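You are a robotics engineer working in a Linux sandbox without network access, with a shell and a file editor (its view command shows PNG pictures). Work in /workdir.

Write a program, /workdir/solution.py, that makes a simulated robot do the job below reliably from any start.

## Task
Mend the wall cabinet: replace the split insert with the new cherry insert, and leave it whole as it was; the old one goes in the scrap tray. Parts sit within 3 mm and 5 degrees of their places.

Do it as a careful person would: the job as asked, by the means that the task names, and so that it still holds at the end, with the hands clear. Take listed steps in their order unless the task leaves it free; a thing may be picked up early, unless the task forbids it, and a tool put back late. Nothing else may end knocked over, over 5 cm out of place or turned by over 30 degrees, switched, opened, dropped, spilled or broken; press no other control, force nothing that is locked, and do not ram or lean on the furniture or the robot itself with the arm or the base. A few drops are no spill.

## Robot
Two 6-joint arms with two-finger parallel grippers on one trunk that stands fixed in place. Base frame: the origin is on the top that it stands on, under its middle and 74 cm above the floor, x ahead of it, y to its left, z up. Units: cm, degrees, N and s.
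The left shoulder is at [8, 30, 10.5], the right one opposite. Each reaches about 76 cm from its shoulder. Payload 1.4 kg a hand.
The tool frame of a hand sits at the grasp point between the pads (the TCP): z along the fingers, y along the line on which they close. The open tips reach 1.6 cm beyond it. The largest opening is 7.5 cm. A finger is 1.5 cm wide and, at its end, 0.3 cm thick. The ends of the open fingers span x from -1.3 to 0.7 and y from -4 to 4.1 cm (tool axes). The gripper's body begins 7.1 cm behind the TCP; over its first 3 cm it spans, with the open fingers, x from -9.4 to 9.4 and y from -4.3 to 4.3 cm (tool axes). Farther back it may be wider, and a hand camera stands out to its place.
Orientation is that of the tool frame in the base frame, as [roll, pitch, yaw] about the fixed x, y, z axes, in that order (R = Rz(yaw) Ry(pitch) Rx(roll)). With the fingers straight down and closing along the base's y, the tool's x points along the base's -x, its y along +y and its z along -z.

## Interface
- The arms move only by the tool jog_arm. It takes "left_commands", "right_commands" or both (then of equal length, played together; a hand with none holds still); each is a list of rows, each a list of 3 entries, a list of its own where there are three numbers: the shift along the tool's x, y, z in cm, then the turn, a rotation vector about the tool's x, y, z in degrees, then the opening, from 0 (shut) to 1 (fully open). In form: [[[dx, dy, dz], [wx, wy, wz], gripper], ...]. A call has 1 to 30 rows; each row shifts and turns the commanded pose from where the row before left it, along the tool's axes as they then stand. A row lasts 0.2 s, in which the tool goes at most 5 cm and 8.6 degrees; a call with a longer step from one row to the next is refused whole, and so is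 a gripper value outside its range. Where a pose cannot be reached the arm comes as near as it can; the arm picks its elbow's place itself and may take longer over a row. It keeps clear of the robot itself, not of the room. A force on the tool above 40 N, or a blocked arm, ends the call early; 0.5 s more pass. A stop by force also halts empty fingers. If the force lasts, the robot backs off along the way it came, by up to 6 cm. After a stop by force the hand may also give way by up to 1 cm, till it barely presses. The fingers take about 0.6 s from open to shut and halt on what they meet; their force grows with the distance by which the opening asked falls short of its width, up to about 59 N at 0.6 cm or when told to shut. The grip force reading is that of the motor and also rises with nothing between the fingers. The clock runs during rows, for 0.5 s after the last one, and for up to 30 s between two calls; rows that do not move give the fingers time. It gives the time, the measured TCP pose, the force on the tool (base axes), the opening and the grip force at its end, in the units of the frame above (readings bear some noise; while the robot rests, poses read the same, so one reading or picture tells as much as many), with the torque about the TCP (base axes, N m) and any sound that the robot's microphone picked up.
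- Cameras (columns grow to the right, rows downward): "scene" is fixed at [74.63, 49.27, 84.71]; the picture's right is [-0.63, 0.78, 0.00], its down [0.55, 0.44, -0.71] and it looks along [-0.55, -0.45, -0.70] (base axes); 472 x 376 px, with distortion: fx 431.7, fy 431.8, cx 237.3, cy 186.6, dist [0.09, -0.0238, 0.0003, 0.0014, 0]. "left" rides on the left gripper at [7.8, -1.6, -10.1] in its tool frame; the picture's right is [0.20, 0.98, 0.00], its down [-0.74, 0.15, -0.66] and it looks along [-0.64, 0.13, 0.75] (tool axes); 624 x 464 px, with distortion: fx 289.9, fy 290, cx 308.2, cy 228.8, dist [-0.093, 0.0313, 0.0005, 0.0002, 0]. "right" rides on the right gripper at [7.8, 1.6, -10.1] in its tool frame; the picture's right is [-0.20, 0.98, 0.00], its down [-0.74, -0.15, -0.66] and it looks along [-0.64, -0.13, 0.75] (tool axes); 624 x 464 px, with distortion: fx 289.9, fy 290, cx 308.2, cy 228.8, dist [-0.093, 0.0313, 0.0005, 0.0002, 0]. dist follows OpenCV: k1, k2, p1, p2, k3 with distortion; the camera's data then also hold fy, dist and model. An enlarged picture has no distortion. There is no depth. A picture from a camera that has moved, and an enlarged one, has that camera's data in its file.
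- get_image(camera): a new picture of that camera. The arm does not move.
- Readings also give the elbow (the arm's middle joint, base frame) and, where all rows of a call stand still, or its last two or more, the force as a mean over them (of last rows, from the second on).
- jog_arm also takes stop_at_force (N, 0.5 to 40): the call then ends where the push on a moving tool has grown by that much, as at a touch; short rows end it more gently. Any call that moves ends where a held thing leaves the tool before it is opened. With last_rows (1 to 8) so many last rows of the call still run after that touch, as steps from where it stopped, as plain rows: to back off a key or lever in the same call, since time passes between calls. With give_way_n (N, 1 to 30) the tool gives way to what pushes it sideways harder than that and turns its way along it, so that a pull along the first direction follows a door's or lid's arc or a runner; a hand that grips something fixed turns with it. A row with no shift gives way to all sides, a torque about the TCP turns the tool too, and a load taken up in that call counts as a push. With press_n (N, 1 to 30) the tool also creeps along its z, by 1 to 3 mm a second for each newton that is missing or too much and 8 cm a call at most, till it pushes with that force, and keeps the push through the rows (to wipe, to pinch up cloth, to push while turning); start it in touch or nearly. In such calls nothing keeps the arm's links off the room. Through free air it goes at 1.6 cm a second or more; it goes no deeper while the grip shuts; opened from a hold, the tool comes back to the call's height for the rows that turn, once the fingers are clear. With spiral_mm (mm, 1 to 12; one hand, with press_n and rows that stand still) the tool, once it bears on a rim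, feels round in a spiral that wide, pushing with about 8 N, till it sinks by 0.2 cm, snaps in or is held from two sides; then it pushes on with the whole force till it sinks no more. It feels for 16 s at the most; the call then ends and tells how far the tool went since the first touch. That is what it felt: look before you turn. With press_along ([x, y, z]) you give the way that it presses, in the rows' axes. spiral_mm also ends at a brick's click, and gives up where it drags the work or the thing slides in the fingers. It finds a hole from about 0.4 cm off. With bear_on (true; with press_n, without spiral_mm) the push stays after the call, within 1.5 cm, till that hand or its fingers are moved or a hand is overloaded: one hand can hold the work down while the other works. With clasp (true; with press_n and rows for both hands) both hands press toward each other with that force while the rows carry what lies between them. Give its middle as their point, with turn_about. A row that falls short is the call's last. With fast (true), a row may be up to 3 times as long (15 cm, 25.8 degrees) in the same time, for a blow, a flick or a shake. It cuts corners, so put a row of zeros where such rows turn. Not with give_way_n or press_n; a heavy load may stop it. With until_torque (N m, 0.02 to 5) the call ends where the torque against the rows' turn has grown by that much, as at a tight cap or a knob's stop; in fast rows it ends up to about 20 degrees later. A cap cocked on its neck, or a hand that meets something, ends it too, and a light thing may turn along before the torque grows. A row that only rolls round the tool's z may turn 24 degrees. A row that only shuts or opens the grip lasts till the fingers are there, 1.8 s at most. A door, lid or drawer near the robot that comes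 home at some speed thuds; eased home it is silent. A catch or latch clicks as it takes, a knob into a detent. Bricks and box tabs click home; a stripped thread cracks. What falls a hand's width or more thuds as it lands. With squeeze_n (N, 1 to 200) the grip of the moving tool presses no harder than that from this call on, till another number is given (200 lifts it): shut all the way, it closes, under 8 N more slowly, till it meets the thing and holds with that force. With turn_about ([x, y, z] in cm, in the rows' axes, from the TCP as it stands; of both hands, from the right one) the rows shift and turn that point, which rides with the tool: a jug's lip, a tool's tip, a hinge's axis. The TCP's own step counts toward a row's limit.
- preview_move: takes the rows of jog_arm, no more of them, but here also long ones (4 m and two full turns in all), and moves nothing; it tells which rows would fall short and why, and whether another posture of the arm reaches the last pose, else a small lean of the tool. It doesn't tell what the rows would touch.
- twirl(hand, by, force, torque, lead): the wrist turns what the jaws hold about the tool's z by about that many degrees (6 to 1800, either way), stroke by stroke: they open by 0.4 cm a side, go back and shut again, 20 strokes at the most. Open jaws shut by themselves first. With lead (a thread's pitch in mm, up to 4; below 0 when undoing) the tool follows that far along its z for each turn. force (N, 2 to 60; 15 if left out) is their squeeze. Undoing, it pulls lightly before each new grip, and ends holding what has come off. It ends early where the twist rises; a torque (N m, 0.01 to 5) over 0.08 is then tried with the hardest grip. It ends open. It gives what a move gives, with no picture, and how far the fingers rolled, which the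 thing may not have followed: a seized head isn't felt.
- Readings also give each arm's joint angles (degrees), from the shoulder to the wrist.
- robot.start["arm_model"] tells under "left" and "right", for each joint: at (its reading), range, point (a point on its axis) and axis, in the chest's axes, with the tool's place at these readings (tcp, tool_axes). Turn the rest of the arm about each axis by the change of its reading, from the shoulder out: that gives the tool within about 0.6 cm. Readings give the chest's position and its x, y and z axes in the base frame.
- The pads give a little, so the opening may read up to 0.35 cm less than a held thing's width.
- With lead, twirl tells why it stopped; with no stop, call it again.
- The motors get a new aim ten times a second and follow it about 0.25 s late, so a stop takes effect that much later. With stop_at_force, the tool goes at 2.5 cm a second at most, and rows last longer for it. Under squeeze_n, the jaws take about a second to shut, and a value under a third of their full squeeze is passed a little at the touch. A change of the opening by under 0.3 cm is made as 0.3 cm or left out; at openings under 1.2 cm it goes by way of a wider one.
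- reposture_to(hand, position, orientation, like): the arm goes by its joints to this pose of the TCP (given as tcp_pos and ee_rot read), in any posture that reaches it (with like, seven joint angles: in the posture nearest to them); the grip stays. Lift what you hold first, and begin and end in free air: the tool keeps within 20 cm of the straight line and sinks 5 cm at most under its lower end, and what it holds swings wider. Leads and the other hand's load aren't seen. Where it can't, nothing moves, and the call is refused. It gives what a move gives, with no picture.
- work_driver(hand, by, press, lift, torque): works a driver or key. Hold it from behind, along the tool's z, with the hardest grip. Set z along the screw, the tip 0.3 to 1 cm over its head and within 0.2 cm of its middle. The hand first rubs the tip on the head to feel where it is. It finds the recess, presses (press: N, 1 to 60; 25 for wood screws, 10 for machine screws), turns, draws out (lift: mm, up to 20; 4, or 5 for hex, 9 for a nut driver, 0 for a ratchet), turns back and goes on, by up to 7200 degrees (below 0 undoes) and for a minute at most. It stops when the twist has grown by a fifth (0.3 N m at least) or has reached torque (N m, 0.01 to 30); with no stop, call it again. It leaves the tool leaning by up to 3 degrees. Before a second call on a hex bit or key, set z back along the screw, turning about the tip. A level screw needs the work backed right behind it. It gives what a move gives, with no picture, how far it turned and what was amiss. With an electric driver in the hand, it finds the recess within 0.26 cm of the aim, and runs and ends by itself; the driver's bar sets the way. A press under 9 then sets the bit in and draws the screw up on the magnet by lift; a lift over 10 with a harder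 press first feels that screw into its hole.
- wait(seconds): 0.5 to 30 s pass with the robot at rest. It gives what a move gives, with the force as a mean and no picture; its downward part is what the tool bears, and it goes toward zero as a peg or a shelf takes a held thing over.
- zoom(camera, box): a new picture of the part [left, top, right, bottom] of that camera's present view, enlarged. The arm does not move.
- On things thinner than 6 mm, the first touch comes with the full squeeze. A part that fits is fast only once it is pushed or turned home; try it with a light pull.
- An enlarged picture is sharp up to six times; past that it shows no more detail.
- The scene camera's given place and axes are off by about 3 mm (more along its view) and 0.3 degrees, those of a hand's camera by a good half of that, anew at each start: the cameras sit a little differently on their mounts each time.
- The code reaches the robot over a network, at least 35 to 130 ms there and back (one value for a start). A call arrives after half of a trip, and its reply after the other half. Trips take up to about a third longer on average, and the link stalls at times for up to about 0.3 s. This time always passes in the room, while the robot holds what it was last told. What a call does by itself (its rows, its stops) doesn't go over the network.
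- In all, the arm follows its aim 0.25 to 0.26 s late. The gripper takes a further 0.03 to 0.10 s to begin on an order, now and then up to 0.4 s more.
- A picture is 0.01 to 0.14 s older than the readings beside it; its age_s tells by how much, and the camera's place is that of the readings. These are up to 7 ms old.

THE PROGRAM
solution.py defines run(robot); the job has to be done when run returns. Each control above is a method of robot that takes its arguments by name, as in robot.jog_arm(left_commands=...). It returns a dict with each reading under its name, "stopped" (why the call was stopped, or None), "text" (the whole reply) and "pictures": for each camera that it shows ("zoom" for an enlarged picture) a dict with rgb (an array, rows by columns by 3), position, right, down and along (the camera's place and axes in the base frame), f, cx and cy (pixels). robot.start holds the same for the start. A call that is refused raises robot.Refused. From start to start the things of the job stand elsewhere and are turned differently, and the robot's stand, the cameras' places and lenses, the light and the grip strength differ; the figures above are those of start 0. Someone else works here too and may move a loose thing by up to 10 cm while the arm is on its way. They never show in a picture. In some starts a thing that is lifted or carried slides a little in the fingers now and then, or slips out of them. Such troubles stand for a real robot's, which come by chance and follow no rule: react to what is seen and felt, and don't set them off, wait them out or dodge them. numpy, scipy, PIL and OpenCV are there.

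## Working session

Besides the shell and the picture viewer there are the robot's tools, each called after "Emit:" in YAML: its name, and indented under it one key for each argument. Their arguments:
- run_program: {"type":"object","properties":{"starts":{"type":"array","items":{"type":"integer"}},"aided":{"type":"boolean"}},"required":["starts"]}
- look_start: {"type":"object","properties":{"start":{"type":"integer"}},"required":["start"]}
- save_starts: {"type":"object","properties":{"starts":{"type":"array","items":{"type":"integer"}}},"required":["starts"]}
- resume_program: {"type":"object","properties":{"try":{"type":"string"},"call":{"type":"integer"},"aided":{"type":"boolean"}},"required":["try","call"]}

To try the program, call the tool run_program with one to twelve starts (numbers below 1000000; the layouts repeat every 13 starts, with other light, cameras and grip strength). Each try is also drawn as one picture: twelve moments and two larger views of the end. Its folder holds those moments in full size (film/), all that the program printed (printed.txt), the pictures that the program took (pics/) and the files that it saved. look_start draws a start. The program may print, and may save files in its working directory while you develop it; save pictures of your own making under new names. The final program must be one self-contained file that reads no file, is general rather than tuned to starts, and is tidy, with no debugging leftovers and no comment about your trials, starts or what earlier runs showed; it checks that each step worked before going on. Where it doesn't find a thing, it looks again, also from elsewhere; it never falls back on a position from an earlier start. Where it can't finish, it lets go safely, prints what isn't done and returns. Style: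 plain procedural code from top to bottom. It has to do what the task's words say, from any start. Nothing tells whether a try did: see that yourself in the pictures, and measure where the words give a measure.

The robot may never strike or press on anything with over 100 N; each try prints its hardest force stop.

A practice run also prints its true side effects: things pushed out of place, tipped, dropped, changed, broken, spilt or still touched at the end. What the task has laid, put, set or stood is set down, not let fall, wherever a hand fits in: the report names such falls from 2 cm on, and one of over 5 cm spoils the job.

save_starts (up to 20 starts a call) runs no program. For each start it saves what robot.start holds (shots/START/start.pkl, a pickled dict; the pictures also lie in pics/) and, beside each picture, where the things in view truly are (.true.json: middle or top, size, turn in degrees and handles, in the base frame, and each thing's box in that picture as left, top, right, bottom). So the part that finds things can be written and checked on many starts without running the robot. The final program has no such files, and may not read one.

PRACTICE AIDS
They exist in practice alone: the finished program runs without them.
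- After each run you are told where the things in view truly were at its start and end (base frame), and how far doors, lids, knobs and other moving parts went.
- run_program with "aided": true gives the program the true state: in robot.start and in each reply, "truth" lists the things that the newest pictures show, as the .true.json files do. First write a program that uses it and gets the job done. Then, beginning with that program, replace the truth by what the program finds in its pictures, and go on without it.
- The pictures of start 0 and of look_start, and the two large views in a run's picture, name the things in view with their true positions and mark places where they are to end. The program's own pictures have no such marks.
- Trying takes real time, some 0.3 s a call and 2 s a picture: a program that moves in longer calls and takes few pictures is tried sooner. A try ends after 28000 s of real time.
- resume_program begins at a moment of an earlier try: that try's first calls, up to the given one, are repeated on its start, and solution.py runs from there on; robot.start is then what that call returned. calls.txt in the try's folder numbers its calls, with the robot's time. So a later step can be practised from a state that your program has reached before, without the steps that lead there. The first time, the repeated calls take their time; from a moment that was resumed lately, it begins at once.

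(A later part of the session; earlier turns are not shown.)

```bash
cd /workdir && mkdir -p v && python - <<'E'
from PIL import Image, ImageDraw
d='runs/028_start401/pics/'
def sheet(names,out,W=3,s=(520,390)):
    H=(len(names)+W-1)//W
    im=Image.new('RGB',(W*s[0],H*s[1]))
    for i,n in enumerate(names):
        a=Image.open(d+n+'.png').convert('RGB').resize(s)
        ImageDraw.Draw(a).text((4,4),n,fill=(255,0,0))
        im.paste(a,((i%W)*s[0],(i//W)*s[1]))
    im.save(out)
sheet(['097_left','098_zoom','127_left','128_right','129_zoom','138_left','139_right','140_zoom','145_left'],'v/a.png')
sheet(['146_zoom','147_left','148_zoom','181_right','182_zoom','183_scene','188_left','189_right','190_zoom'],'v/b.png')
E
cat src/f_hand.py
```

```text
# ---------------------------------------------------------------- handling

OPENING = 3.5
# For each kind of part: where the fingers may pinch it (x, choices of y and of z), its thickness there, the lift that
# frees it, the stations at which it is lined up over its seat (y, z, roll, tolerance), the heights to which it is then
# lowered straight, and the height from which its joints take it by themselves.
HANDLING = {
    "board": {"pinch": (4.6, (-1, 0, 1), (2.8,)), "thick": 1.2, "lift": 4.0, "home": 0.4,
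              "stations": ((0, 1.65, 0, 0.2), (0, 1.05, 0, 0.07)), "heights": (0,)},
    "rail": {"pinch": (0, (-4, -2.5, 2.5, 4), (1.85,)), "thick": 1.2, "lift": 4.5, "home": 0.4,
             "stations": ((0.3, 3.4, 2.2, 0.2), (0.3, 2.5, 2.2, 0.3), (-0.08, 2.45, 2.2, 0.08), (0, 1.35, 0, 0.07)),
             "heights": (0,)},
    "insert": {"pinch": (0, (-1.5, 0, 1), (5.0, 5.4)), "thick": 0.4, "lift": 8.6, "home": 0.9,
               "stations": ((0, 7.95, 0, 0.1), (0, 6.65, 0, 0.07)), "heights": (5.4, 0)},
}


def handling(name, T):
    """How to handle a part that rests at T; one that has toppled is pinched from above, by the sides that it offers."""
    way = dict(HANDLING[kind(name)], frame=pose(), tilts=range(0, 55, 3))
    if not upright(T):
        bounds = body_of(name)["bounds"]
        R = max(rot([(0, 90, 0), (0, 180, 0), (0, 270, 0)]), key=lambda R: T[2, :3] @ R[:, 2])
        thick, _, height = np.abs(R.T @ (bounds[1] - bounds[0]))
        way.update(frame=pose(bounds.mean(0), R), tilts=range(0, 22, 3), thick=thick)
        way.update(pinch=(0, (-2, -1, 0, 1, 2), (2.1 - height / 2,)))
    return dict(way, lift=way["lift"] if T[2, 3] > 8 else 3.5, opening=np.clip(way["thick"] + 2.3, OPENING, 7.5))


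def plan_grip(w, hand, name, places):
    """The tool's pose on the part that suits all these places best, and the arm's postures there.

    The fingers close across the part, lean along it, and pinch nothing else.
    """
    way, solids = handling(name, places[0]), solids_of(w, name)
    x, shifts, heights = way["pinch"]
    choices = np.array(list(product(shifts, heights, way["tilts"], (-90, 90))))
    G = way["frame"] @ [pose((x, y, z), rot((0, 0, turn)) @ rot((0, 180 - tilt, 0))) for y, z, tilt, turn in choices]
    cost, postures = 0.3 * np.abs(choices[:, 0]) + 0.02 * np.abs(choices[:, 2] - 35), []
    for T in places:
        (Q, low), (above, high) = (solve(w["arm"][hand], A @ G) for A in (T, raised(T, handling(name, T)["lift"] + 1)))
        room = np.minimum(close_clearance(w, hand, Q, way["opening"], solids + [(T, body_of(name)["boxes"])]),
                          close_clearance(w, hand, Q, way["thick"], solids))
        margin = np.minimum(low, high)
        cost += np.clip(14 - margin, 0, 30) / 6 + 4 * np.maximum(0, 0.6 - room)
        cost += (10 if postures else 100) * ((margin < 0) | (room < 0))
        postures += [Q, above]
    if cost.min() > 100:
        raise Setback("the %s hand finds no grip on the %s" % (hand, name))
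    return G[cost.argmin()], np.array(postures)[:, cost.argmin()]


def glance(w, name, *hands):
    """Looks at a thing with the scene camera and these hands."""
    observe(w, name, [take(w, hand) for hand in hands] + [take(w, "scene", span(w, base_of(w, name), 5))])


def measure_hold(w, hand, name, *watchers):
    """Sees how the part lies in the fingers, where it may have slid."""
    doubt(w, name, SLID if gap(w, hand) < 2 else SHAKEN)
    glance(w, name, hand, *watchers)
    if not make_out(w, name):
        raise Setback("the %s is not made out in the fingers" % name)


def pinch(w, hand, name, T, thick):
    """Shuts the fingers on the part, which lies at T; where they miss it, they open and draw back."""
    opening = 7.5 * w["grip"][hand]
    set_grip(w, hand, 0)
    if not max(thick - 0.4, 0.15) < gap(w, hand) < thick + 0.3:
        set_grip(w, hand, opening)
        glide(w, hand, [drawn_back(tool(w, hand), 5)])
        raise Setback("the fingers missed the %s" % name)
    note(w, name, hand, inv(tool(w, hand)) @ T, GRIPPED)


def fetch(w, hand, name, goals):
    """Grips the part so that it can be brought to these goals, and lifts it free."""
    watchers = [other(hand)] if base_of(w, name) == "carcass" else []
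    for _ in range(4):
        T = w["source"] = place_of(w, name)
        way, G = handling(name, T), plan_grip(w, hand, name, [T] + goals if upright(T) else [T])[0]
        set_grip(w, hand, way["opening"])
        go(w, hand, raised(T, 0.4 * way["lift"] + 2.6) @ G)
        glance(w, name, hand, *watchers)
        if not make_out(w, name):
            raise Lost(name)
        mind_groove(w, name)
        if norm(untwist(inv(T) @ place_of(w, name)) * (1, 1, 1, 0.2, 0.2, 0.2)) < 1.2:
            break
    else:
        raise Setback("the %s does not stay in place" % name)
    T = place_of(w, name)
    glide(w, hand, [raised(T, 2) @ G, T @ G], 1.0)
    settle(w, hand, T @ G)
    sink(w, hand, 0 if upright(T) else 1.3)
    pinch(w, hand, name, T, way["thick"])
    G = inv(T) @ tool(w, hand)
    glide(w, hand, [raised(T, 1) @ G], 0.5)
    settle(w, hand, raised(T, 1) @ G, 0.2, 1)
    glide(w, hand, [raised(T, way["lift"]) @ G], 1.0)
    doubt(w, "carcass", NUDGED if watchers else STILL)
    measure_hold(w, hand, name, *watchers)
    doubt(w, "carcass", STILL)
    stuck = watchers and came_along(w, w["last"][name] @ inv(T))
    if stuck:
        touch_down(w, hand, name, T)
        release(w, hand, name, "carcass", inv(place_of(w, "carcass")) @ T, GRIPPED)
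        raise Setback("the %s came up with the %s" % (stuck, name))
    sag = (span(w, name) - apply(raised(T, way["lift"]), corners(body_of(name)["bounds"])))[:, 2].min()
    if sag < -0.5:
        glide(w, hand, [shifted(tool(w, hand), -sag * UP)], 1.0)


def came_along(w, move):
    """A part of the cabinet that the last look shows to have made that move, if there is one."""
    for name in riders(w, "carcass"):
        stayed, moved = (edge_score(w, name, T) for T in (w["last"][name], move @ w["last"][name]))
        if moved > max(stayed + 0.1, 0.45):
            return name
    return None


def carrying(w, name, T):
    """The tool's pose that brings the held part to T."""
    return T @ inv(w["things"][name]["at"])


def touch_down(w, hand, name, T):
    """Lowers the held part to T, and on until what is under it bears it."""
    glide(w, hand, [shifted(carrying(w, name, T), (0, 0, 0.4))], 0.5)
    Q = solve(w["arm"][hand], carrying(w, name, T), angles(w, hand))[0]
    follow(w, hand, chain(w["ideal"][hand], Q)[0], 0.3, 1.0, 1)
    sink(w, hand, 1.7)


def release(w, hand, name, on, T, spread):
    """Opens the fingers, with the part now at T on that thing, and lifts them off it."""
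    note(w, name, on, T, spread)
    set_grip(w, hand, OPENING)
    glide(w, hand, [shifted(tool(w, hand), (0, 0, 5))], 1.5)


def park(w, hand, name, on, T):
    """Stands the held part at T on that thing, or on the bench."""
    go(w, hand, shifted(carrying(w, name, place_of(w, on) @ T if on else T), (0, 0, 4)))
    measure_hold(w, hand, name)
    if on:
        glance(w, on, hand)
    touch_down(w, hand, name, place_of(w, on) @ T if on else T)
    release(w, hand, name, on, T, NUDGED)
    glance(w, name, hand)
    doubt(w, name, RESTING)


def bare_place(w, hand, name, G, least):
    """The roomiest bare place, with at least that much to spare, at which the hand gripping at G can stand the part."""
    taken = ~w["bare"]
    for foot in [w["arm"][side]["point"][0] for side in HANDS] + [np.zeros(3)]:
        taken |= norm(BENCH[..., :2] - foot[:2], axis=2) < 9
    for thing in set(w["things"]) - set(riders(w, name)):
        taken |= box_distance(BENCH, place_of(w, thing), body_of(thing)["bounds"]) < 2
    room = np.subtract(*(cv2.distanceTransform(cells.astype(np.uint8), cv2.DIST_L2, 5) for cells in (~taken, taken)))

    def room_at(P):
        return room[tuple((P[..., k] - BENCH[0, 0, k]).round().astype(int).clip(0, room.shape[k] - 1) for k in (0, 1))]

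    (x0, y0, _), (x1, y1, _) = body_of(name)["bounds"]
    spots = BENCH[(room > x1 + least - 1) & (BENCH[..., 0] > 3) & (BENCH[..., 0] < 44)]
    if not len(spots):
        return None
    places = twists(np.array([(*spot, 0, 0, turn) for spot in spots for turn in range(-180, 180, 10)]))
    places = places[room_at(placed(places, np.array([(0, y0 + x1, 0), (0, y1 - x1, 0)]))).min(1) > x1 + least - 1]
    spare = room_at(placed(places, np.mgrid[x0:x1:5j, y0:y1:13j, 0:1].reshape(3, -1).T))
    merit = np.minimum(spare.min(1), 3) + 2 * np.minimum(spare, 4).mean(1)
    merit -= 0.1 * np.maximum(0, norm(places[:, :3, 3] - w["arm"][hand]["point"][0], axis=1) - 35)
    merit += 0.2 * np.minimum(box_distance(places[:, :3, 3], place_of(w, "carcass"), SHAPES["carcass"]["bounds"]), 22)
    k = np.argsort(-merit)[:1500]
    k = k[spare[k].min(1) >= least]
    if not len(k):
        return None
    (Q, low), (_, high) = (solve(w["arm"][hand], pose((0, 0, z)) @ places[k] @ G) for z in (0, 6))
    solids = [(T, [bounds]) for T, bounds in obstacles(w) if bounds[1, 2] > 1.5]
    ease = np.minimum(np.minimum(low, high) / 5, close_clearance(w, hand, Q, OPENING, solids) - 0.5)
    return places[k[np.argmax(merit[k] + np.minimum(ease, 2.5) - 99 * (ease <= 0))]] if ease.max() > 0 else None


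def find_parking(w, hand, name, G):
    """Looks over the bench on this hand's side till it shows a bare place for the part."""
    for x, y, side, rise, least in ((18, 50, 0, 75, 2), (8, 50, 45, 65, 2), (26, 48, 0, 50, 1), (15, 40, 90, 60, -2)):
        spot = bare_place(w, hand, name, G, 2)
        if spot is None:
            face(w, hand, flat(x, y * w["arm"][hand]["side"], 0), corners(box(-15, 15, -10, 10, 0, 0)), side, rise, 38)
            views = [take(w, hand), take(w, "scene")]
            learn(w, views)
            map_bench(w, views)
            spot = bare_place(w, hand, name, G, least)
        if spot is not None:
            return spot
    raise Setback("there is no bare place for the %s" % name)


def tray_stand(w, hand, name, G):
    """The best pose in which to stand an insert, gripped at G, aslant at a wall of the tray, and how it then lies."""
    ways = [way for way in product((-1, 1), (0, 180), (55, 62, 70), (-1, -0.4, 0, 0.4, 1), (-8, 0, 8), (-8, 0, 8))
            if abs(way[3] + way[0] * way[4] / 8) < 1.5]
    feet = place_of(w, "tray") @ [flat((abs(yaw) / 10 - 3.7) * side, y, yaw, 0.5) for side, _, _, y, yaw, _ in ways]
    stands = feet @ [pose(abs(roll) / 10 * UP, rot((0, side * (90 - slope), 0)) @ rot((roll, 0, 0)) @ rot(turn * UP))
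                     for side, turn, slope, _, _, roll in ways]
    side, turn, slope, y, yaw, roll = np.transpose(ways)
    away, ease = side[:, None] * feet[:, :3, 0], np.full(len(ways), 10)
    for d in (0 * away, 0 * away + 4.5 * UP, 4 * away):
        Q, margin = solve(w["arm"][hand], twists(np.c_[d, 0 * d]) @ stands @ G)
        ease = np.min([ease, margin, 15 * close_clearance(w, hand, Q, 4, solids_of(w, name, "tray"))], axis=0)
    k = np.argmax(ease - 0.1 * slope - np.abs(y) - 0.25 * np.abs(yaw) - 0.35 * np.abs(roll))
    return stands[k], feet[k] @ pose(0.1 * UP, rot((0, 90 * side[k], 0)) @ rot((0, 0, turn[k])))


def lay_in_tray(w, hand, name):
    """Stands the insert aslant at one wall of the tray and lets it down along the lower finger."""
    for _ in range(3):
        before = place_of(w, "tray")
        stand, _ = tray_stand(w, hand, name, inv(w["things"][name]["at"]))
        go(w, hand, shifted(carrying(w, name, stand), 4.5 * UP))
        measure_hold(w, hand, name)
        doubt(w, "tray", NUDGED)
        glance(w, "tray", hand)
        doubt(w, "tray", STILL)
        if norm(before[:3, 3] - place_of(w, "tray")[:3, 3]) < 1.5:
            break
    stand, lying = tray_stand(w, hand, name, inv(w["things"][name]["at"]))
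    G, away = carrying(w, name, stand), lying[:3, 2]
    if norm(untwist(inv(tool(w, hand)) @ G)[3:]) > 20:
        go(w, hand, shifted(G, 4.5 * UP))
    glide(w, hand, [shifted(G, 3 * UP)], 1.0)
    settle(w, hand, shifted(G, 3 * UP), 0.15)
    glide(w, hand, [G], 0.5)
    if norm(tool(w, hand)[:3, 3] - G[:3, 3]) > 0.6:
        raise Setback("the %s has not come down into the tray" % name)
    tip = apply(tool(w, hand), (-0.5, 0, 1.7)) - 2 * np.sign(stand[2, 0]) * stand[:3, 0] - lying[:3, 3]
    note(w, name, "tray", inv(place_of(w, "tray")) @ lying, (0.1, 0.7, 0.5, 4, 2, 0.5))
    set_grip(w, hand, 4)
    G = shifted(tool(w, hand), (7.3 - tip @ away) * away + (1.3 - tip[2]) * UP)
    glide(w, hand, [G], 0.5)
    glide(w, hand, [shifted(G, 3.5 * UP + 0.5 * away)], 1.5)
    if not lies_in_tray(w, hand, name):
        raise Lost(name)


def in_tray(w, name):
    P = apply(inv(place_of(w, "tray")) @ place_of(w, name), body_of(name)["bounds"].mean(0))
    return (np.abs(P) < (2.5, 3, 2.2)).all()


def lies_in_tray(w, hand, name):
    """Looks into the tray for the insert and its split."""
    for side, rise in ((0, 65), (70, 60)):
        face(w, hand, flat(*place_of(w, "tray")[:2, 3], 0), corners(box(-9, 9, -9, 9, 0, 2)), side, rise, 28)
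        glance(w, name, hand)
        if in_tray(w, name) and seen(w, name)[1] > 0.4 and max(crack_depths(w, w["views"], name), default=0) > 0.3:
            doubt(w, name, RESTING)
            return True
    return False


def seat_of(w, seat):
    """Where a part belongs. An insert goes by the grooves of the muntin and the stile, which have some play."""
    T = place_of(w, "carcass") @ SEATS[seat]
    if kind(seat) != "insert":
        return T
    side = np.sign(SEATS[seat][1, 3])
    a = apply(place_of(w, "muntin"), (0, 0.7 * side, 5.8))
    b = apply(place_of(w, seat.replace("insert", "stile")), (0, -0.8, 14.4))
    return flat(*(a + b)[:2] / 2, np.degrees(np.arctan2(*(side * (b - a))[1::-1])) - 90, T[2, 3])


def watch_seat(w, hand, name, seat, swing=0):
    """Posts the other hand, unless it is there, where it sees this seat's joints and leaves room for the work."""
    watcher, C, y = other(hand), place_of(w, "carcass"), SEATS[seat][1, 3]
    if w["post"] is not None and not swing:
        if w["post"][0] == (watcher, y) and norm(untwist(inv(C @ w["post"][1]) @ tool(w, watcher))) < 5:
            return
    planned = plan_grip(w, hand, name, [seat_of(w, seat)])[1]
    if kind(seat) == "insert":
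        face(w, watcher, C, corners(box(4.6, 4.6, y - 8, y + 8, 16, 23)), 25 + swing, 35, 24, planned)
    else:
        face(w, watcher, C, corners(box(-6, 6, -16, 16, 10, 23)), 45 + swing, 15, 32, planned)
    w["post"] = (watcher, y), inv(C) @ tool(w, watcher)


def peer(w, hand, name, seat):
    """Looks closely at the joints; gives the part's offset from its seat."""
    C, watcher, y = place_of(w, "carcass"), other(hand), SEATS[seat][1, 3]
    side = w["arm"][watcher]["side"]
    if kind(seat) == "insert":
        details = [(watcher, box(3.6, 5.6, end - 2.5, end + 2.5, 16, 21)) for end in (y - 5.75, y + 5.75)]
        details.append((hand, box(2.6, 6.6, y + 5.75 * side - 3, y + 5.75 * side + 3, 15.5, 21.5)))
    else:
        details = [(watcher, box(2.6, 6.6, -2 * side, -16 * side, 17, 23)),
                   (watcher, box(-2, 6, 10 * side, 16 * side, 17, 23))]
    views = [take(w, hand), take(w, watcher), take(w, "scene", apply(C, corners(box(-6, 6, -16, 16, 6, 27))))]
    observe(w, "carcass", views + [take(w, camera, apply(C, corners(b))) for camera, b in details])
    if not make_out(w, name):
        raise Setback("the %s is not made out at its seat" % name) if holds(w, hand) else Lost(name)
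    return untwist(inv(seat_of(w, seat)) @ w["last"][name])


def line_up(w, hand, name, seat, y, z, roll, tolerance):
    """Corrects and looks until the held part hangs at this station over its seat; gives its offset from the seat."""
    length, station = body_of(name)["bounds"][1, 1], np.array([0, y, z, roll, 0, 0])
    for look in range(5):
        glide(w, hand, [seat_of(w, seat) @ twist(station) @ inv(w["last"][name]) @ tool(w, hand)], 0.4)
        d = peer(w, hand, name, seat) - station
        across, upward = abs(d[0]) + np.radians(abs(d[5])) * length, abs(d[2]) + np.radians(abs(d[3])) * length
        if max(across, abs(d[1]), upward / 3) < tolerance * (1 + 0.2 * look) and upward < 0.45:
            break
        if d[2] > 0.2 and upward > (0.55 if look else 0.9):
            raise Setback("the %s has caught on the way in" % name)
    return d + station


def misfit(name, d):
    """How far the part's farthest corner lies from its place, for that offset."""
    P = corners(body_of(name)["bounds"])
    return norm(apply(twist(d), P) - P, axis=1).max()


def fit(w, hand, name, seat):
    """Lines the held part up with its joints, lowers it into them and presses it home."""
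    way = HANDLING[kind(name)]
    watch_seat(w, hand, name, seat)
    G = carrying(w, name, raised(seat_of(w, seat), way["lift"] + 0.9))
    if norm(tool(w, hand)[:2, 3] - G[:2, 3]) < 2.5:
        glide(w, hand, [shifted(tool(w, hand), (G[2, 3] - tool(w, hand)[2, 3]) * UP), G], 1.0)
    else:
        go(w, hand, G)
    glance(w, "carcass", other(hand))
    measure_hold(w, hand, name, other(hand))
    for station in way["stations"]:
        d = line_up(w, hand, name, seat, *station)
    for height in way["heights"]:
        glide(w, hand, [shifted(tool(w, hand), (height - d[2]) * UP)], 0.8 if d[2] - height > 2 else 0.3)
        d = peer(w, hand, name, seat)
        if d[2] > height + (0.4 if height else way["home"]):
            raise Setback("the %s did not go in" % name)
    follow(w, hand, [shifted(reading(w, hand), -0.6 * UP)], 0.3, 1.0, 1)
    release(w, hand, name, "carcass", SEATS[seat], GRIPPED)
    if misfit(name, peer(w, hand, name, seat)) > 0.25:
        raise Setback("the %s does not sit right" % name)
```

View /workdir/v/a.png

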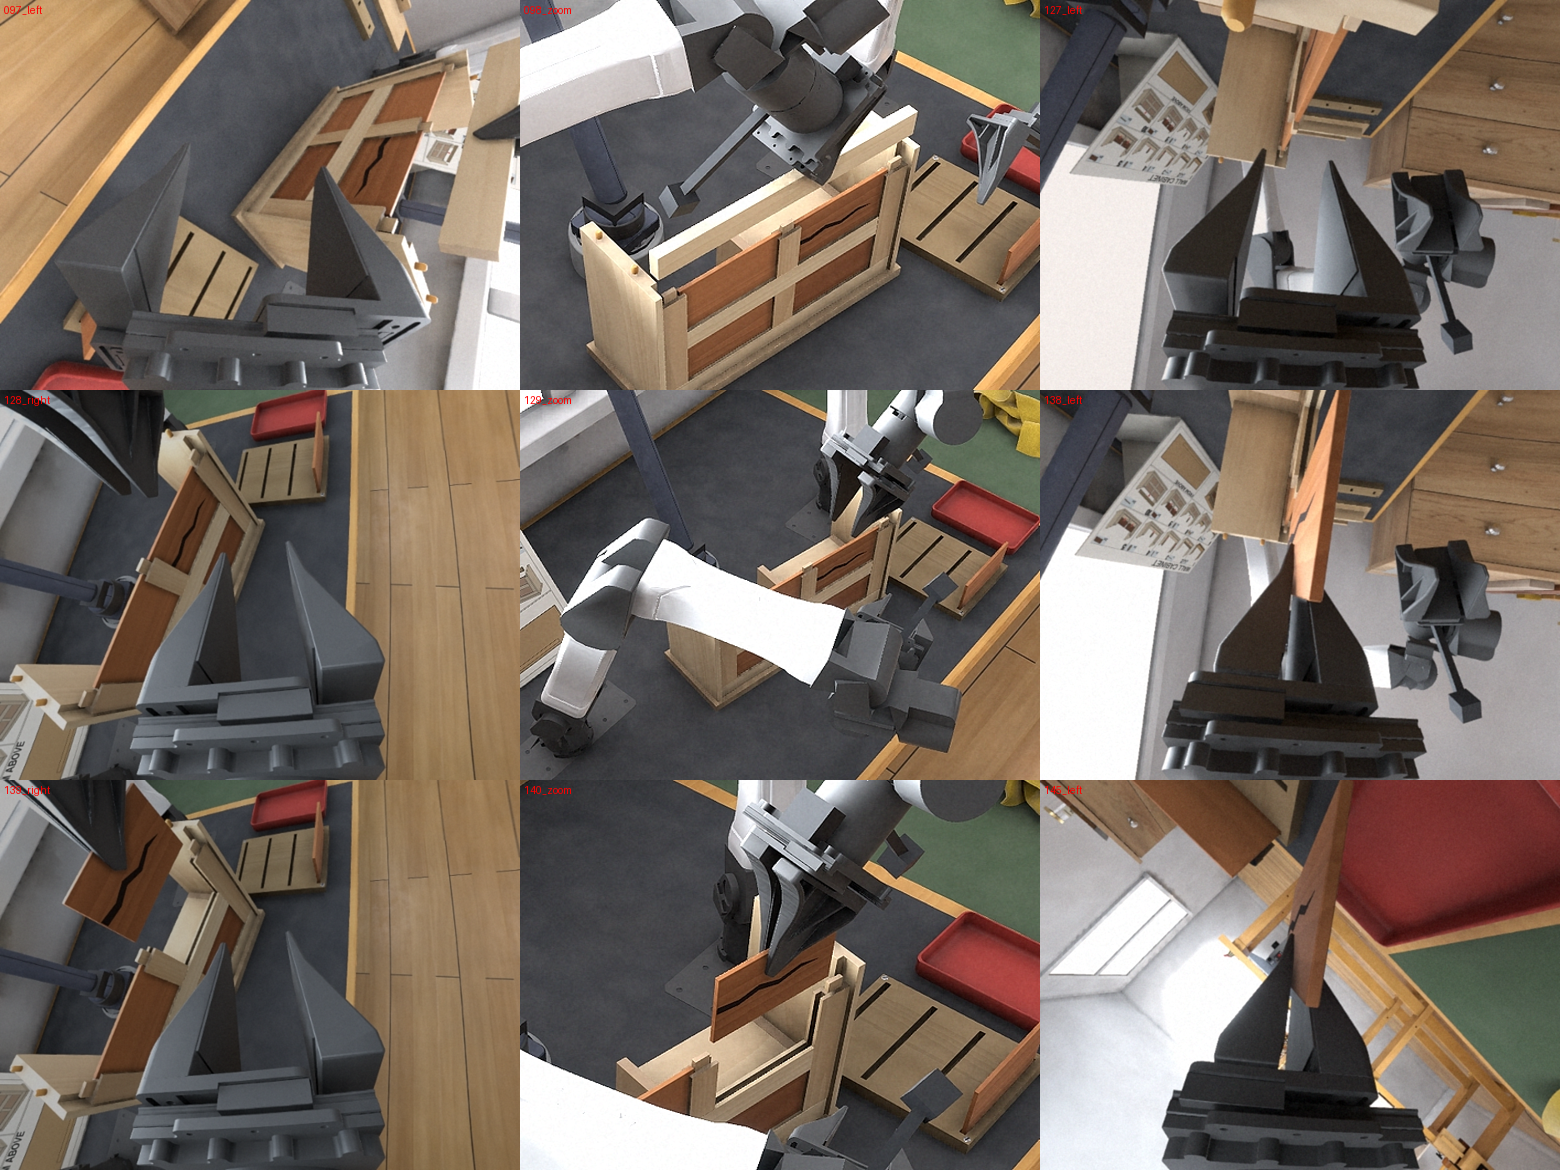

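View /workdir/v/b.png

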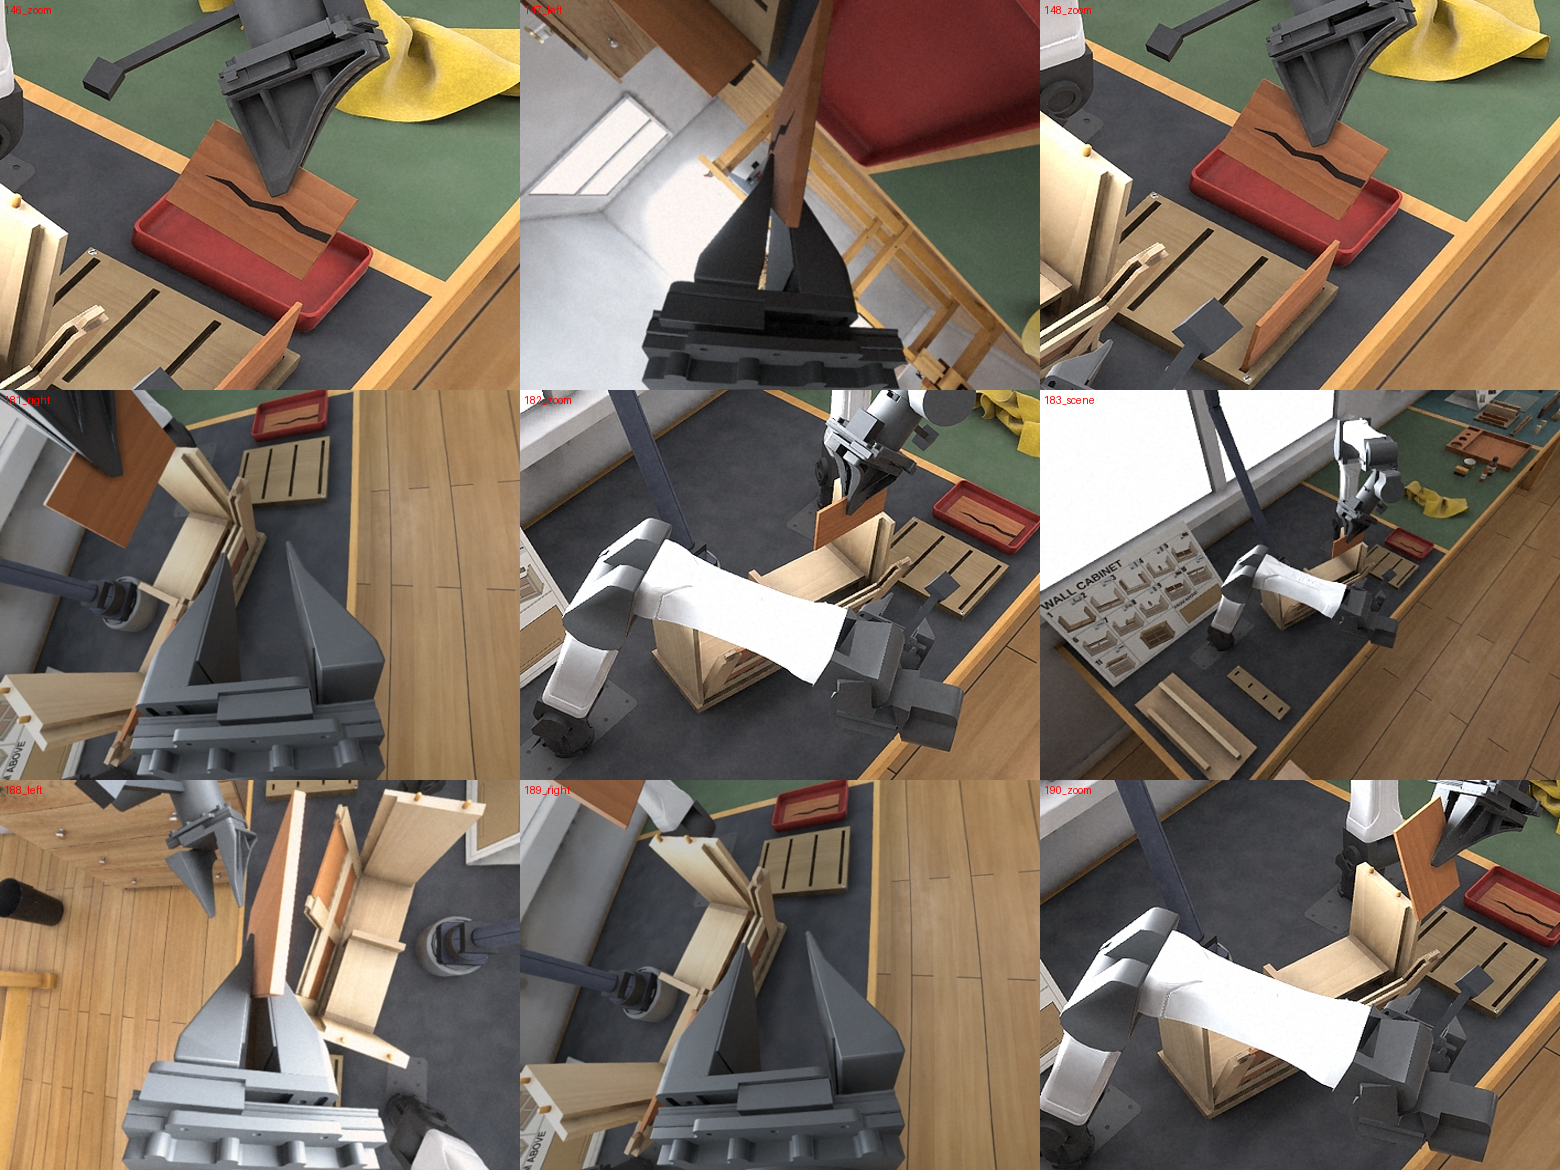

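```bash
cd /workdir && cat src/b_motion.py
```

```text
# ---------------------------------------------------------------- moving

def other(hand):
    return "right" if hand == "left" else "left"


def call(w, name, **args):
    """Uses one of the robot's controls and keeps its readings."""
    try:
        reply = getattr(w["robot"], name)(**args)
    except w["robot"].Refused as refusal:
        raise Setback("%s was refused: %s" % (name, refusal))
    if "left_tcp_pos" in reply:
        w["now"] = reply
    return reply


def reading(w, hand):
    """The tool's pose as the motors read it."""
    R = Rotation.from_euler("xyz", w["now"][hand + "_ee_rot"], degrees=True).as_matrix()
    return pose(w["now"][hand + "_tcp_pos"], R)


def angles(w, hand):
    return np.array(w["now"][hand + "_joint angles"], float)[JOINTS]


def tool(w, hand):
    """The tool's pose with the arm's known errors allowed for."""
    q = angles(w, hand)
    return chain(w["arm"][hand], q)[0][0] @ inv(chain(w["ideal"][hand], q)[0][0]) @ reading(w, hand)


def gap(w, hand):
    return w["now"][hand + "_finger_gap"]


def check_holds(w):
    """Notices fingers that have shut on nothing; what they held is then supposed to lie below them."""
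    for hand in HANDS:
        if holds(w, hand) and gap(w, hand) < 0.15:
            T = place_of(w, name := holds(w, hand))
            note(w, name, None, flat(*T[:2, 3], heading(T)), GRIPPED)
            raise Lost(name)


def follow(w, hand, path, step=3.0, turn=6.0, rest=0):
    """Leads the commanded pose along the path, and tells whether the arm could keep to it."""
    rows, aim = [], w["aim"][hand]
    for T in path:
        d = untwist(inv(aim) @ T)
        count = max(1, int(np.ceil(max(norm(d[:3]) / step, norm(d[3:]) / turn))))
        stations = [between(aim, T, k / count) for k in range(count + 1)]
        rows += [untwist(inv(A) @ B) for A, B in zip(stations, stations[1:])]
        aim = T
    rows = [[v[:3].tolist(), v[3:].tolist(), w["grip"][hand]] for v in rows + [np.zeros(6)] * rest]
    for k in range(0, len(rows), 30):
        reply = call(w, "jog_arm", **{hand + "_commands": rows[k:k + 30]})
        short = "out of reach" in reply["text"]
        w["aim"][hand] = reading(w, hand) if reply["stopped"] or short else aim
        if reply["stopped"]:
            call(w, "wait", seconds=1)
        check_holds(w)
        if reply["stopped"]:
            raise Setback("the %s arm was stopped" % hand)
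        if short:
            return False
    return True


def lead(w, hand, Q, step, turn):
    """Leads the arm through rows of joint angles, with the command as far ahead of it as it is now."""
    ideal = w["ideal"][hand]
    now, aimed = solve(ideal, np.array([reading(w, hand), w["aim"][hand]]), angles(w, hand))[0]
    return follow(w, hand, chain(ideal, Q + aimed - now)[0], step, turn, 1)


def glide(w, hand, goals, step=2.0, turn=5.0):
    """Moves the tool in straight lines through these poses."""
    start, path = tool(w, hand), []
    for A, B in zip([start] + goals, goals):
        d = untwist(inv(A) @ B)
        count = int(np.ceil(max(norm(d[:3]) / step, norm(d[3:]) / turn, 1)))
        path += [between(A, B, (k + 1) / count) for k in range(count)]
    Q, margin = solve(w["arm"][hand], np.array(path), angles(w, hand))
    kept = margin.min() > -3 and lead(w, hand, Q, step * 1.2, turn * 1.2)
    if not kept and norm(tool(w, hand)[:3, 3] - goals[-1][:3, 3]) > 0.6:
        raise Setback("the %s arm cannot reach that far" % hand)


def settle(w, hand, goal, near=0.1, tries=3):
    """Corrects the command until the tool, which sags and sticks, has come to this pose."""
    for _ in range(tries):
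        d = untwist(inv(tool(w, hand)) @ goal)
        if norm(d[:3]) < near and norm(d[3:]) < 4 * near:
            break
        follow(w, hand, [w["aim"][hand] @ twist(0.8 * d)], rest=1)


def sink(w, hand, depth):
    """Lowers the hand by at most that much, until something bears it."""
    for _ in range(int(depth / 0.4)):
        height = reading(w, hand)[2, 3]
        follow(w, hand, [shifted(w["aim"][hand], -0.4 * UP)], 0.2, rest=1)
        if height - reading(w, hand)[2, 3] < 0.15:
            break


def set_grip(w, hand, opening):
    w["grip"][hand] = float(np.clip(opening / 7.5, 0, 1))
    follow(w, hand, [], rest=2)


def box_distance(P, T, bounds):
    """How far the points lie outside a box that is placed at T; below zero inside it."""
    d = np.abs((P - apply(T, bounds.mean(0))) @ T[:3, :3]) - (bounds[1] - bounds[0]) / 2
    x, y, z = np.moveaxis(d, -1, 0)
    return np.sqrt((np.maximum(d, 0) ** 2) @ np.ones(3)) + np.minimum(np.maximum(np.maximum(x, y), z), 0)


def load_points(w, hand):
    """Points all round what the hand holds, in the tool's frame."""
    name = holds(w, hand)
    return apply(w["things"][name]["at"], body_of(name)["hull"]) if name else np.zeros((0, 3))


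def balls(w, hand, Q):
    """Balls that cover the arm and, after them, what it holds."""
    M, r, T = arm_balls(w["arm"][hand], Q, gap(w, hand))
    P = load_points(w, hand)
    return np.concatenate([M, placed(T, P)], 1), np.r_[r, np.zeros(len(P))]


def surroundings(w, hand):
    return obstacles(w), balls(w, other(hand), angles(w, other(hand)))


def clearance(w, hand, Q, around=None):
    """Least distance of the arm and its load from the table, the things and the other arm, for rows of joint angles."""
    boxes, (N, s) = around or surroundings(w, hand)
    M, r = balls(w, hand, Q)
    d = np.minimum(M[..., 2], (cdist(M.reshape(-1, 3), N[0]) - s - 1.0).min(1).reshape(M.shape[:2]))
    for T, bounds in boxes:
        d = np.minimum(d, box_distance(M, T, bounds))
    load = r == 0
    if load.any():
        links = (norm(M[:, load, None] - M[:, None, r >= 4], axis=-1) - r[r >= 4]).min(2)
        foot = norm((M[:, load] - w["arm"][hand]["point"][0])[..., :2], axis=-1)
        d[:, load] = np.min([d[:, load], links, np.maximum(foot - 8, M[:, load, 2] - 15)], axis=0)
    return (d - r).min(1)


def line(a, b):
    """Rows of joint angles in small steps from a to b."""
    return np.linspace(a, b, int(np.abs(b - a).max() / 2.5) + 2)[1:]


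def passage(w, hand, goal, keep):
    """A test of rows of joint angles on the way to the goal: whether they keep that far from whatever is in the way."""
    arm, ends, around = w["arm"][hand], np.array([angles(w, hand), goal]), surroundings(w, hand)
    tight, slack = clearance(w, hand, ends, around), min(2, leeway(arm, ends).min() - 1)

    def free(Q):
        need = (tight - 0.3 + 0.08 * np.abs(Q[:, None] - ends).max(2)).min(1)
        return (leeway(arm, Q) > slack) & (clearance(w, hand, Q, around) >= np.minimum(keep, need))

    return free


def route(w, hand, goal, free):
    """Rows of joint angles that lead to the goal and all pass this test, if there are any."""
    arm, rng, ends = w["arm"][hand], w["chance"], np.array([angles(w, hand), goal])
    if free(line(*ends)).all():
        return line(*ends)
    t = np.clip(rng.uniform(-0.2, 1.2, (1200, 1)) + 0.25 * rng.normal(size=(1200, 6)), 0, 1)
    nodes = ends[0] + t * (ends[1] - ends[0])
    lifts = twists(rng.uniform((-6, -6, 0, 0, 0, 0), (6, 6, 22, 0, 0, 0), (400, 6)))
    nodes[::3] = solve(arm, lifts @ chain(arm, nodes[::3])[0], nodes[::3])[0]
    nodes += rng.normal(size=(1200, 6)) * rng.uniform(2, 30, (1200, 1)) * (np.arange(1200)[:, None] % 3 > 0)
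    nodes = np.r_[ends, nodes[free(nodes)][:350]]
    length = norm((nodes[:, None] - nodes) * [1, 1, 1, 1, 0.7, 0.5], axis=2)
    length, checked = 8 + length + length ** 2 / 300, set()
    while len(checked) < 1200:
        before = dijkstra(length, indices=1, return_predecessors=True)[1]
        if before[0] < 0:
            break
        legs = [(0, before[0])]
        while legs[-1][1] != 1:
            legs.append((legs[-1][1], before[legs[-1][1]]))
        for a, b in set(legs) - checked:
            checked.add((a, b))
            if not free(line(nodes[a], nodes[b])).all():
                length[a, b] = length[b, a] = 0
                length[[a, b]] *= 1.05
                length[:, [a, b]] *= 1.05
        if all(length[a, b] for a, b in legs):
            return np.vstack([line(nodes[a], nodes[b]) for a, b in legs])
    return None


def bend_route(w, hand, Q, free):
    """Bends a route so that the load goes a short way, level, low and over the bench rather than the floor."""
    arm, rng, held = w["arm"][hand], w["chance"], w["things"][holds(w, hand)]["at"]
    Q = np.r_[[angles(w, hand)], Q]
    t, slack = np.linspace(0, 1, len(Q)), min(leeway(arm, Q).min(), 8) - 0.5
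    for size in np.geomspace(14, 3, 120):
        bumps = np.sin(np.pi * t) * np.exp(-((t - rng.uniform(0, 1, (60, 1))) / rng.uniform(0.1, 0.5, (60, 1))) ** 2)
        trials = np.r_[[Q], Q + size * bumps[..., None] * rng.normal(size=(60, 1, 6)) * rng.uniform(0, 1, (60, 1, 1))]
        M = (chain(arm, trials.reshape(-1, 6))[0] @ held).reshape(61, -1, 4, 4)
        x, y, z = np.moveaxis(M[..., :3, 3], -1, 0)
        risk = 1 + np.maximum(z, 8) / 6 + (np.maximum(x - 20, 0) ** 2 + np.maximum(np.abs(y) - 50, 0) ** 2) / 20
        risk += 25 * (1 - np.abs(M[..., 2, 2]))
        length = norm(np.diff(M[..., :3, 3], axis=1), axis=2) + np.abs(np.diff(trials, axis=1)).max(2) ** 2 / 8
        cost = ((risk[:, 1:] + risk[:, :-1]) * length).sum(1)
        better = [trials[k] for k in np.argsort(cost)[:6] if cost[k] < cost[0]]
        Q = next((rows for rows in better if leeway(arm, rows).min() > slack and free(rows[1:]).all()), Q)
    gone = np.r_[0, np.abs(np.diff(Q, axis=0)).max(1).cumsum()]
    return np.transpose([np.interp(line(0, gone[-1]), gone, column) for column in Q.T])


def travel(w, hand, goal):
    """Takes the hand to these joint angles, the slower the narrower the way is."""
    for keep in (3.0, 2.5, 2.0, 1.6, 1.2):
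        free, step = passage(w, hand, goal, keep), keep * (0.83 if holds(w, hand) else 1.33)
        Q = route(w, hand, goal, free)
        if Q is not None:
            Q = bend_route(w, hand, Q, free) if holds(w, hand) else Q
            if lead(w, hand, Q, step, 2 * step) or np.abs(angles(w, hand) - goal).max() < 3:
                return
    raise Setback("no free way for the %s arm" % hand)


def go(w, hand, T):
    """Takes the hand to this pose, round whatever is in the way."""
    Q, margin = solve(w["arm"][hand], T)
    if margin[0] < -1:
        raise Setback("the %s arm cannot reach that far" % hand)
    travel(w, hand, Q[0])
    settle(w, hand, T, 0.2, 2)


def close_clearance(w, hand, Q, opening, solids):
    """Least distance of the fingers from the table and these solids; the rest of the arm counts as nearer."""
    M, r, T = arm_balls(w["arm"][hand], Q, opening, fingers=False)
    F = np.vstack([np.linspace(finger[i], finger[j], 7) for finger in hand_hulls(opening)[:2]
                   for i, j in ((0, 4), (1, 9), (2, 5), (3, 5), (1, 7))])
    M = np.concatenate([M, placed(T, F)], 1)
    d = np.min([M[..., 2]] + [box_distance(M, A, b) for A, boxes in solids for b in boxes], axis=0)
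    return (d - np.r_[r + 0.7, np.zeros(len(F))]).min(1)


def screened(P, lens, M, r):
    """For rows of lens places or of balls: the share of the points that the balls hide."""
    D = (lens[:, None] - P)[:, :, None]
    V = M[:, None] - P[:, None]
    t = ((V * D).sum(3) / (D * D).sum(3)).clip(0, 1)
    return (norm(V - t[..., None] * D, axis=3) < r).any(2).mean(1)


def view_posture(w, hand, points, toward, distance, planned=None):
    """A free posture in which the hand's camera shows the points, as nearly as it can from the wanted side.

    It leaves room for the postures planned for the other arm, and the scene camera its view.
    """
    arm, mate, rng = w["arm"][hand], other(hand), np.random.default_rng(1)
    lens = prepare(w["lens"][hand], w["mount"][hand], 7.5 * w["grip"][hand])
    room = cv2.distanceTransform(lens["free"].astype(np.uint8), cv2.DIST_L2, 3)
    N, s, _ = arm_balls(w["arm"][mate], angles(w, mate) if planned is None else planned, 3.5)
    boxes, (present, sizes) = surroundings(w, hand)
    around = boxes, (np.vstack([present[0], *N])[None], np.r_[sizes, np.tile(s + 1, len(N))])
    low, high = arm["range"][:, 0] + 6, arm["range"][:, 1] - 6
    low[[0, 4]], high[[0, 4]] = (-90, 15), (110, 165)
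    Q = rng.uniform(low, high, (30000, 6))
    for spread in (12, 8, 5, 3, 0):
        T = chain(arm, Q)[0] @ w["mount"][hand]
        P = (points - T[:, None, :3, 3]) @ T[:, :3, :3]
        col, row = np.moveaxis(project(lens, P).clip(0, np.array(room.shape[::-1]) - 1).astype(int), -1, 0)
        sight = T[:, :3, 3] - points.mean(0)
        far = norm(sight, axis=1)
        cost = 8 * (1 - (P[..., 2] > 3) * np.minimum(room[row, col] / 25, 1)).mean(1)
        cost += 2 * np.abs(np.log(far / distance))
        cost += np.degrees(np.arccos((sight @ unit(toward) / far).clip(-1, 1))) / 25
        cost += norm(Q - angles(w, hand), axis=1) / 500
        k = np.argsort(cost)[:5000]
        cost[k] += np.maximum(0, 5 - leeway(arm, Q[k]))
        k = k[np.argsort(cost[k])[:1000]]
        Q, cost = Q[k], cost[k] + 2 * screened(points, T[k, :3, 3], N[:1], s)
        cost += 2 * np.maximum(0, 4.0 - clearance(w, hand, Q, around))
        cost += screened(points, w["scene"][0][None, :3, 3], *arm_balls(arm, Q, 3.5)[:2])
        best = Q[np.argsort(cost)[:60]]
        Q = np.r_[best, np.clip(np.repeat(best, 100, 0) + spread * rng.normal(size=(6000, 6)), low, high)]
    return best[0]


def face(w, hand, T, points, side, rise, distance, planned=None):
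    """Points the hand's camera at these points of a frame, from so many degrees to its own side and above."""
    toward = (T @ flat(0, 0, side * w["arm"][hand]["side"]))[:3, :3] @ rot((0, -rise, 0))[:, 0]
    travel(w, hand, view_posture(w, hand, apply(T, points), toward, distance, planned))


def camera_pose(picture):
    R = np.c_[picture["right"], picture["down"], picture["along"]]
    return pose(picture["position"], Rotation.from_matrix(R).as_matrix())


def begin(robot):
    """What is known before the first look."""
    start = robot.start
    w = {"robot": robot, "now": start, "lens": start["pictures"], "chance": np.random.default_rng(0),
         "ideal": {hand: arm_model(start, hand) for hand in HANDS},
         "errors": {hand: (0 * ARM_SPREAD, np.diag(ARM_SPREAD ** 2)) for hand in HANDS},
         "sightings": {hand: [] for hand in HANDS},
         "grip": {hand: 1.0 for hand in HANDS},
         "scene": (camera_pose(start["pictures"]["scene"]), np.diag([0.3, 0.3, 0.5, 0.3, 0.3, 0.3]) ** 2),
         "things": {}, "post": None, "bare": False, "source": pose(),
         "unseen": [box(10, 30, -20, 20, 0, 26), box(16, 38, -50, 50, 0, 8)]}
    w["arm"] = dict(w["ideal"])
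    w["aim"] = {hand: reading(w, hand) for hand in HANDS}
    w["mount"] = {hand: inv(reading(w, hand)) @ camera_pose(start["pictures"][hand]) for hand in HANDS}
    return w
```

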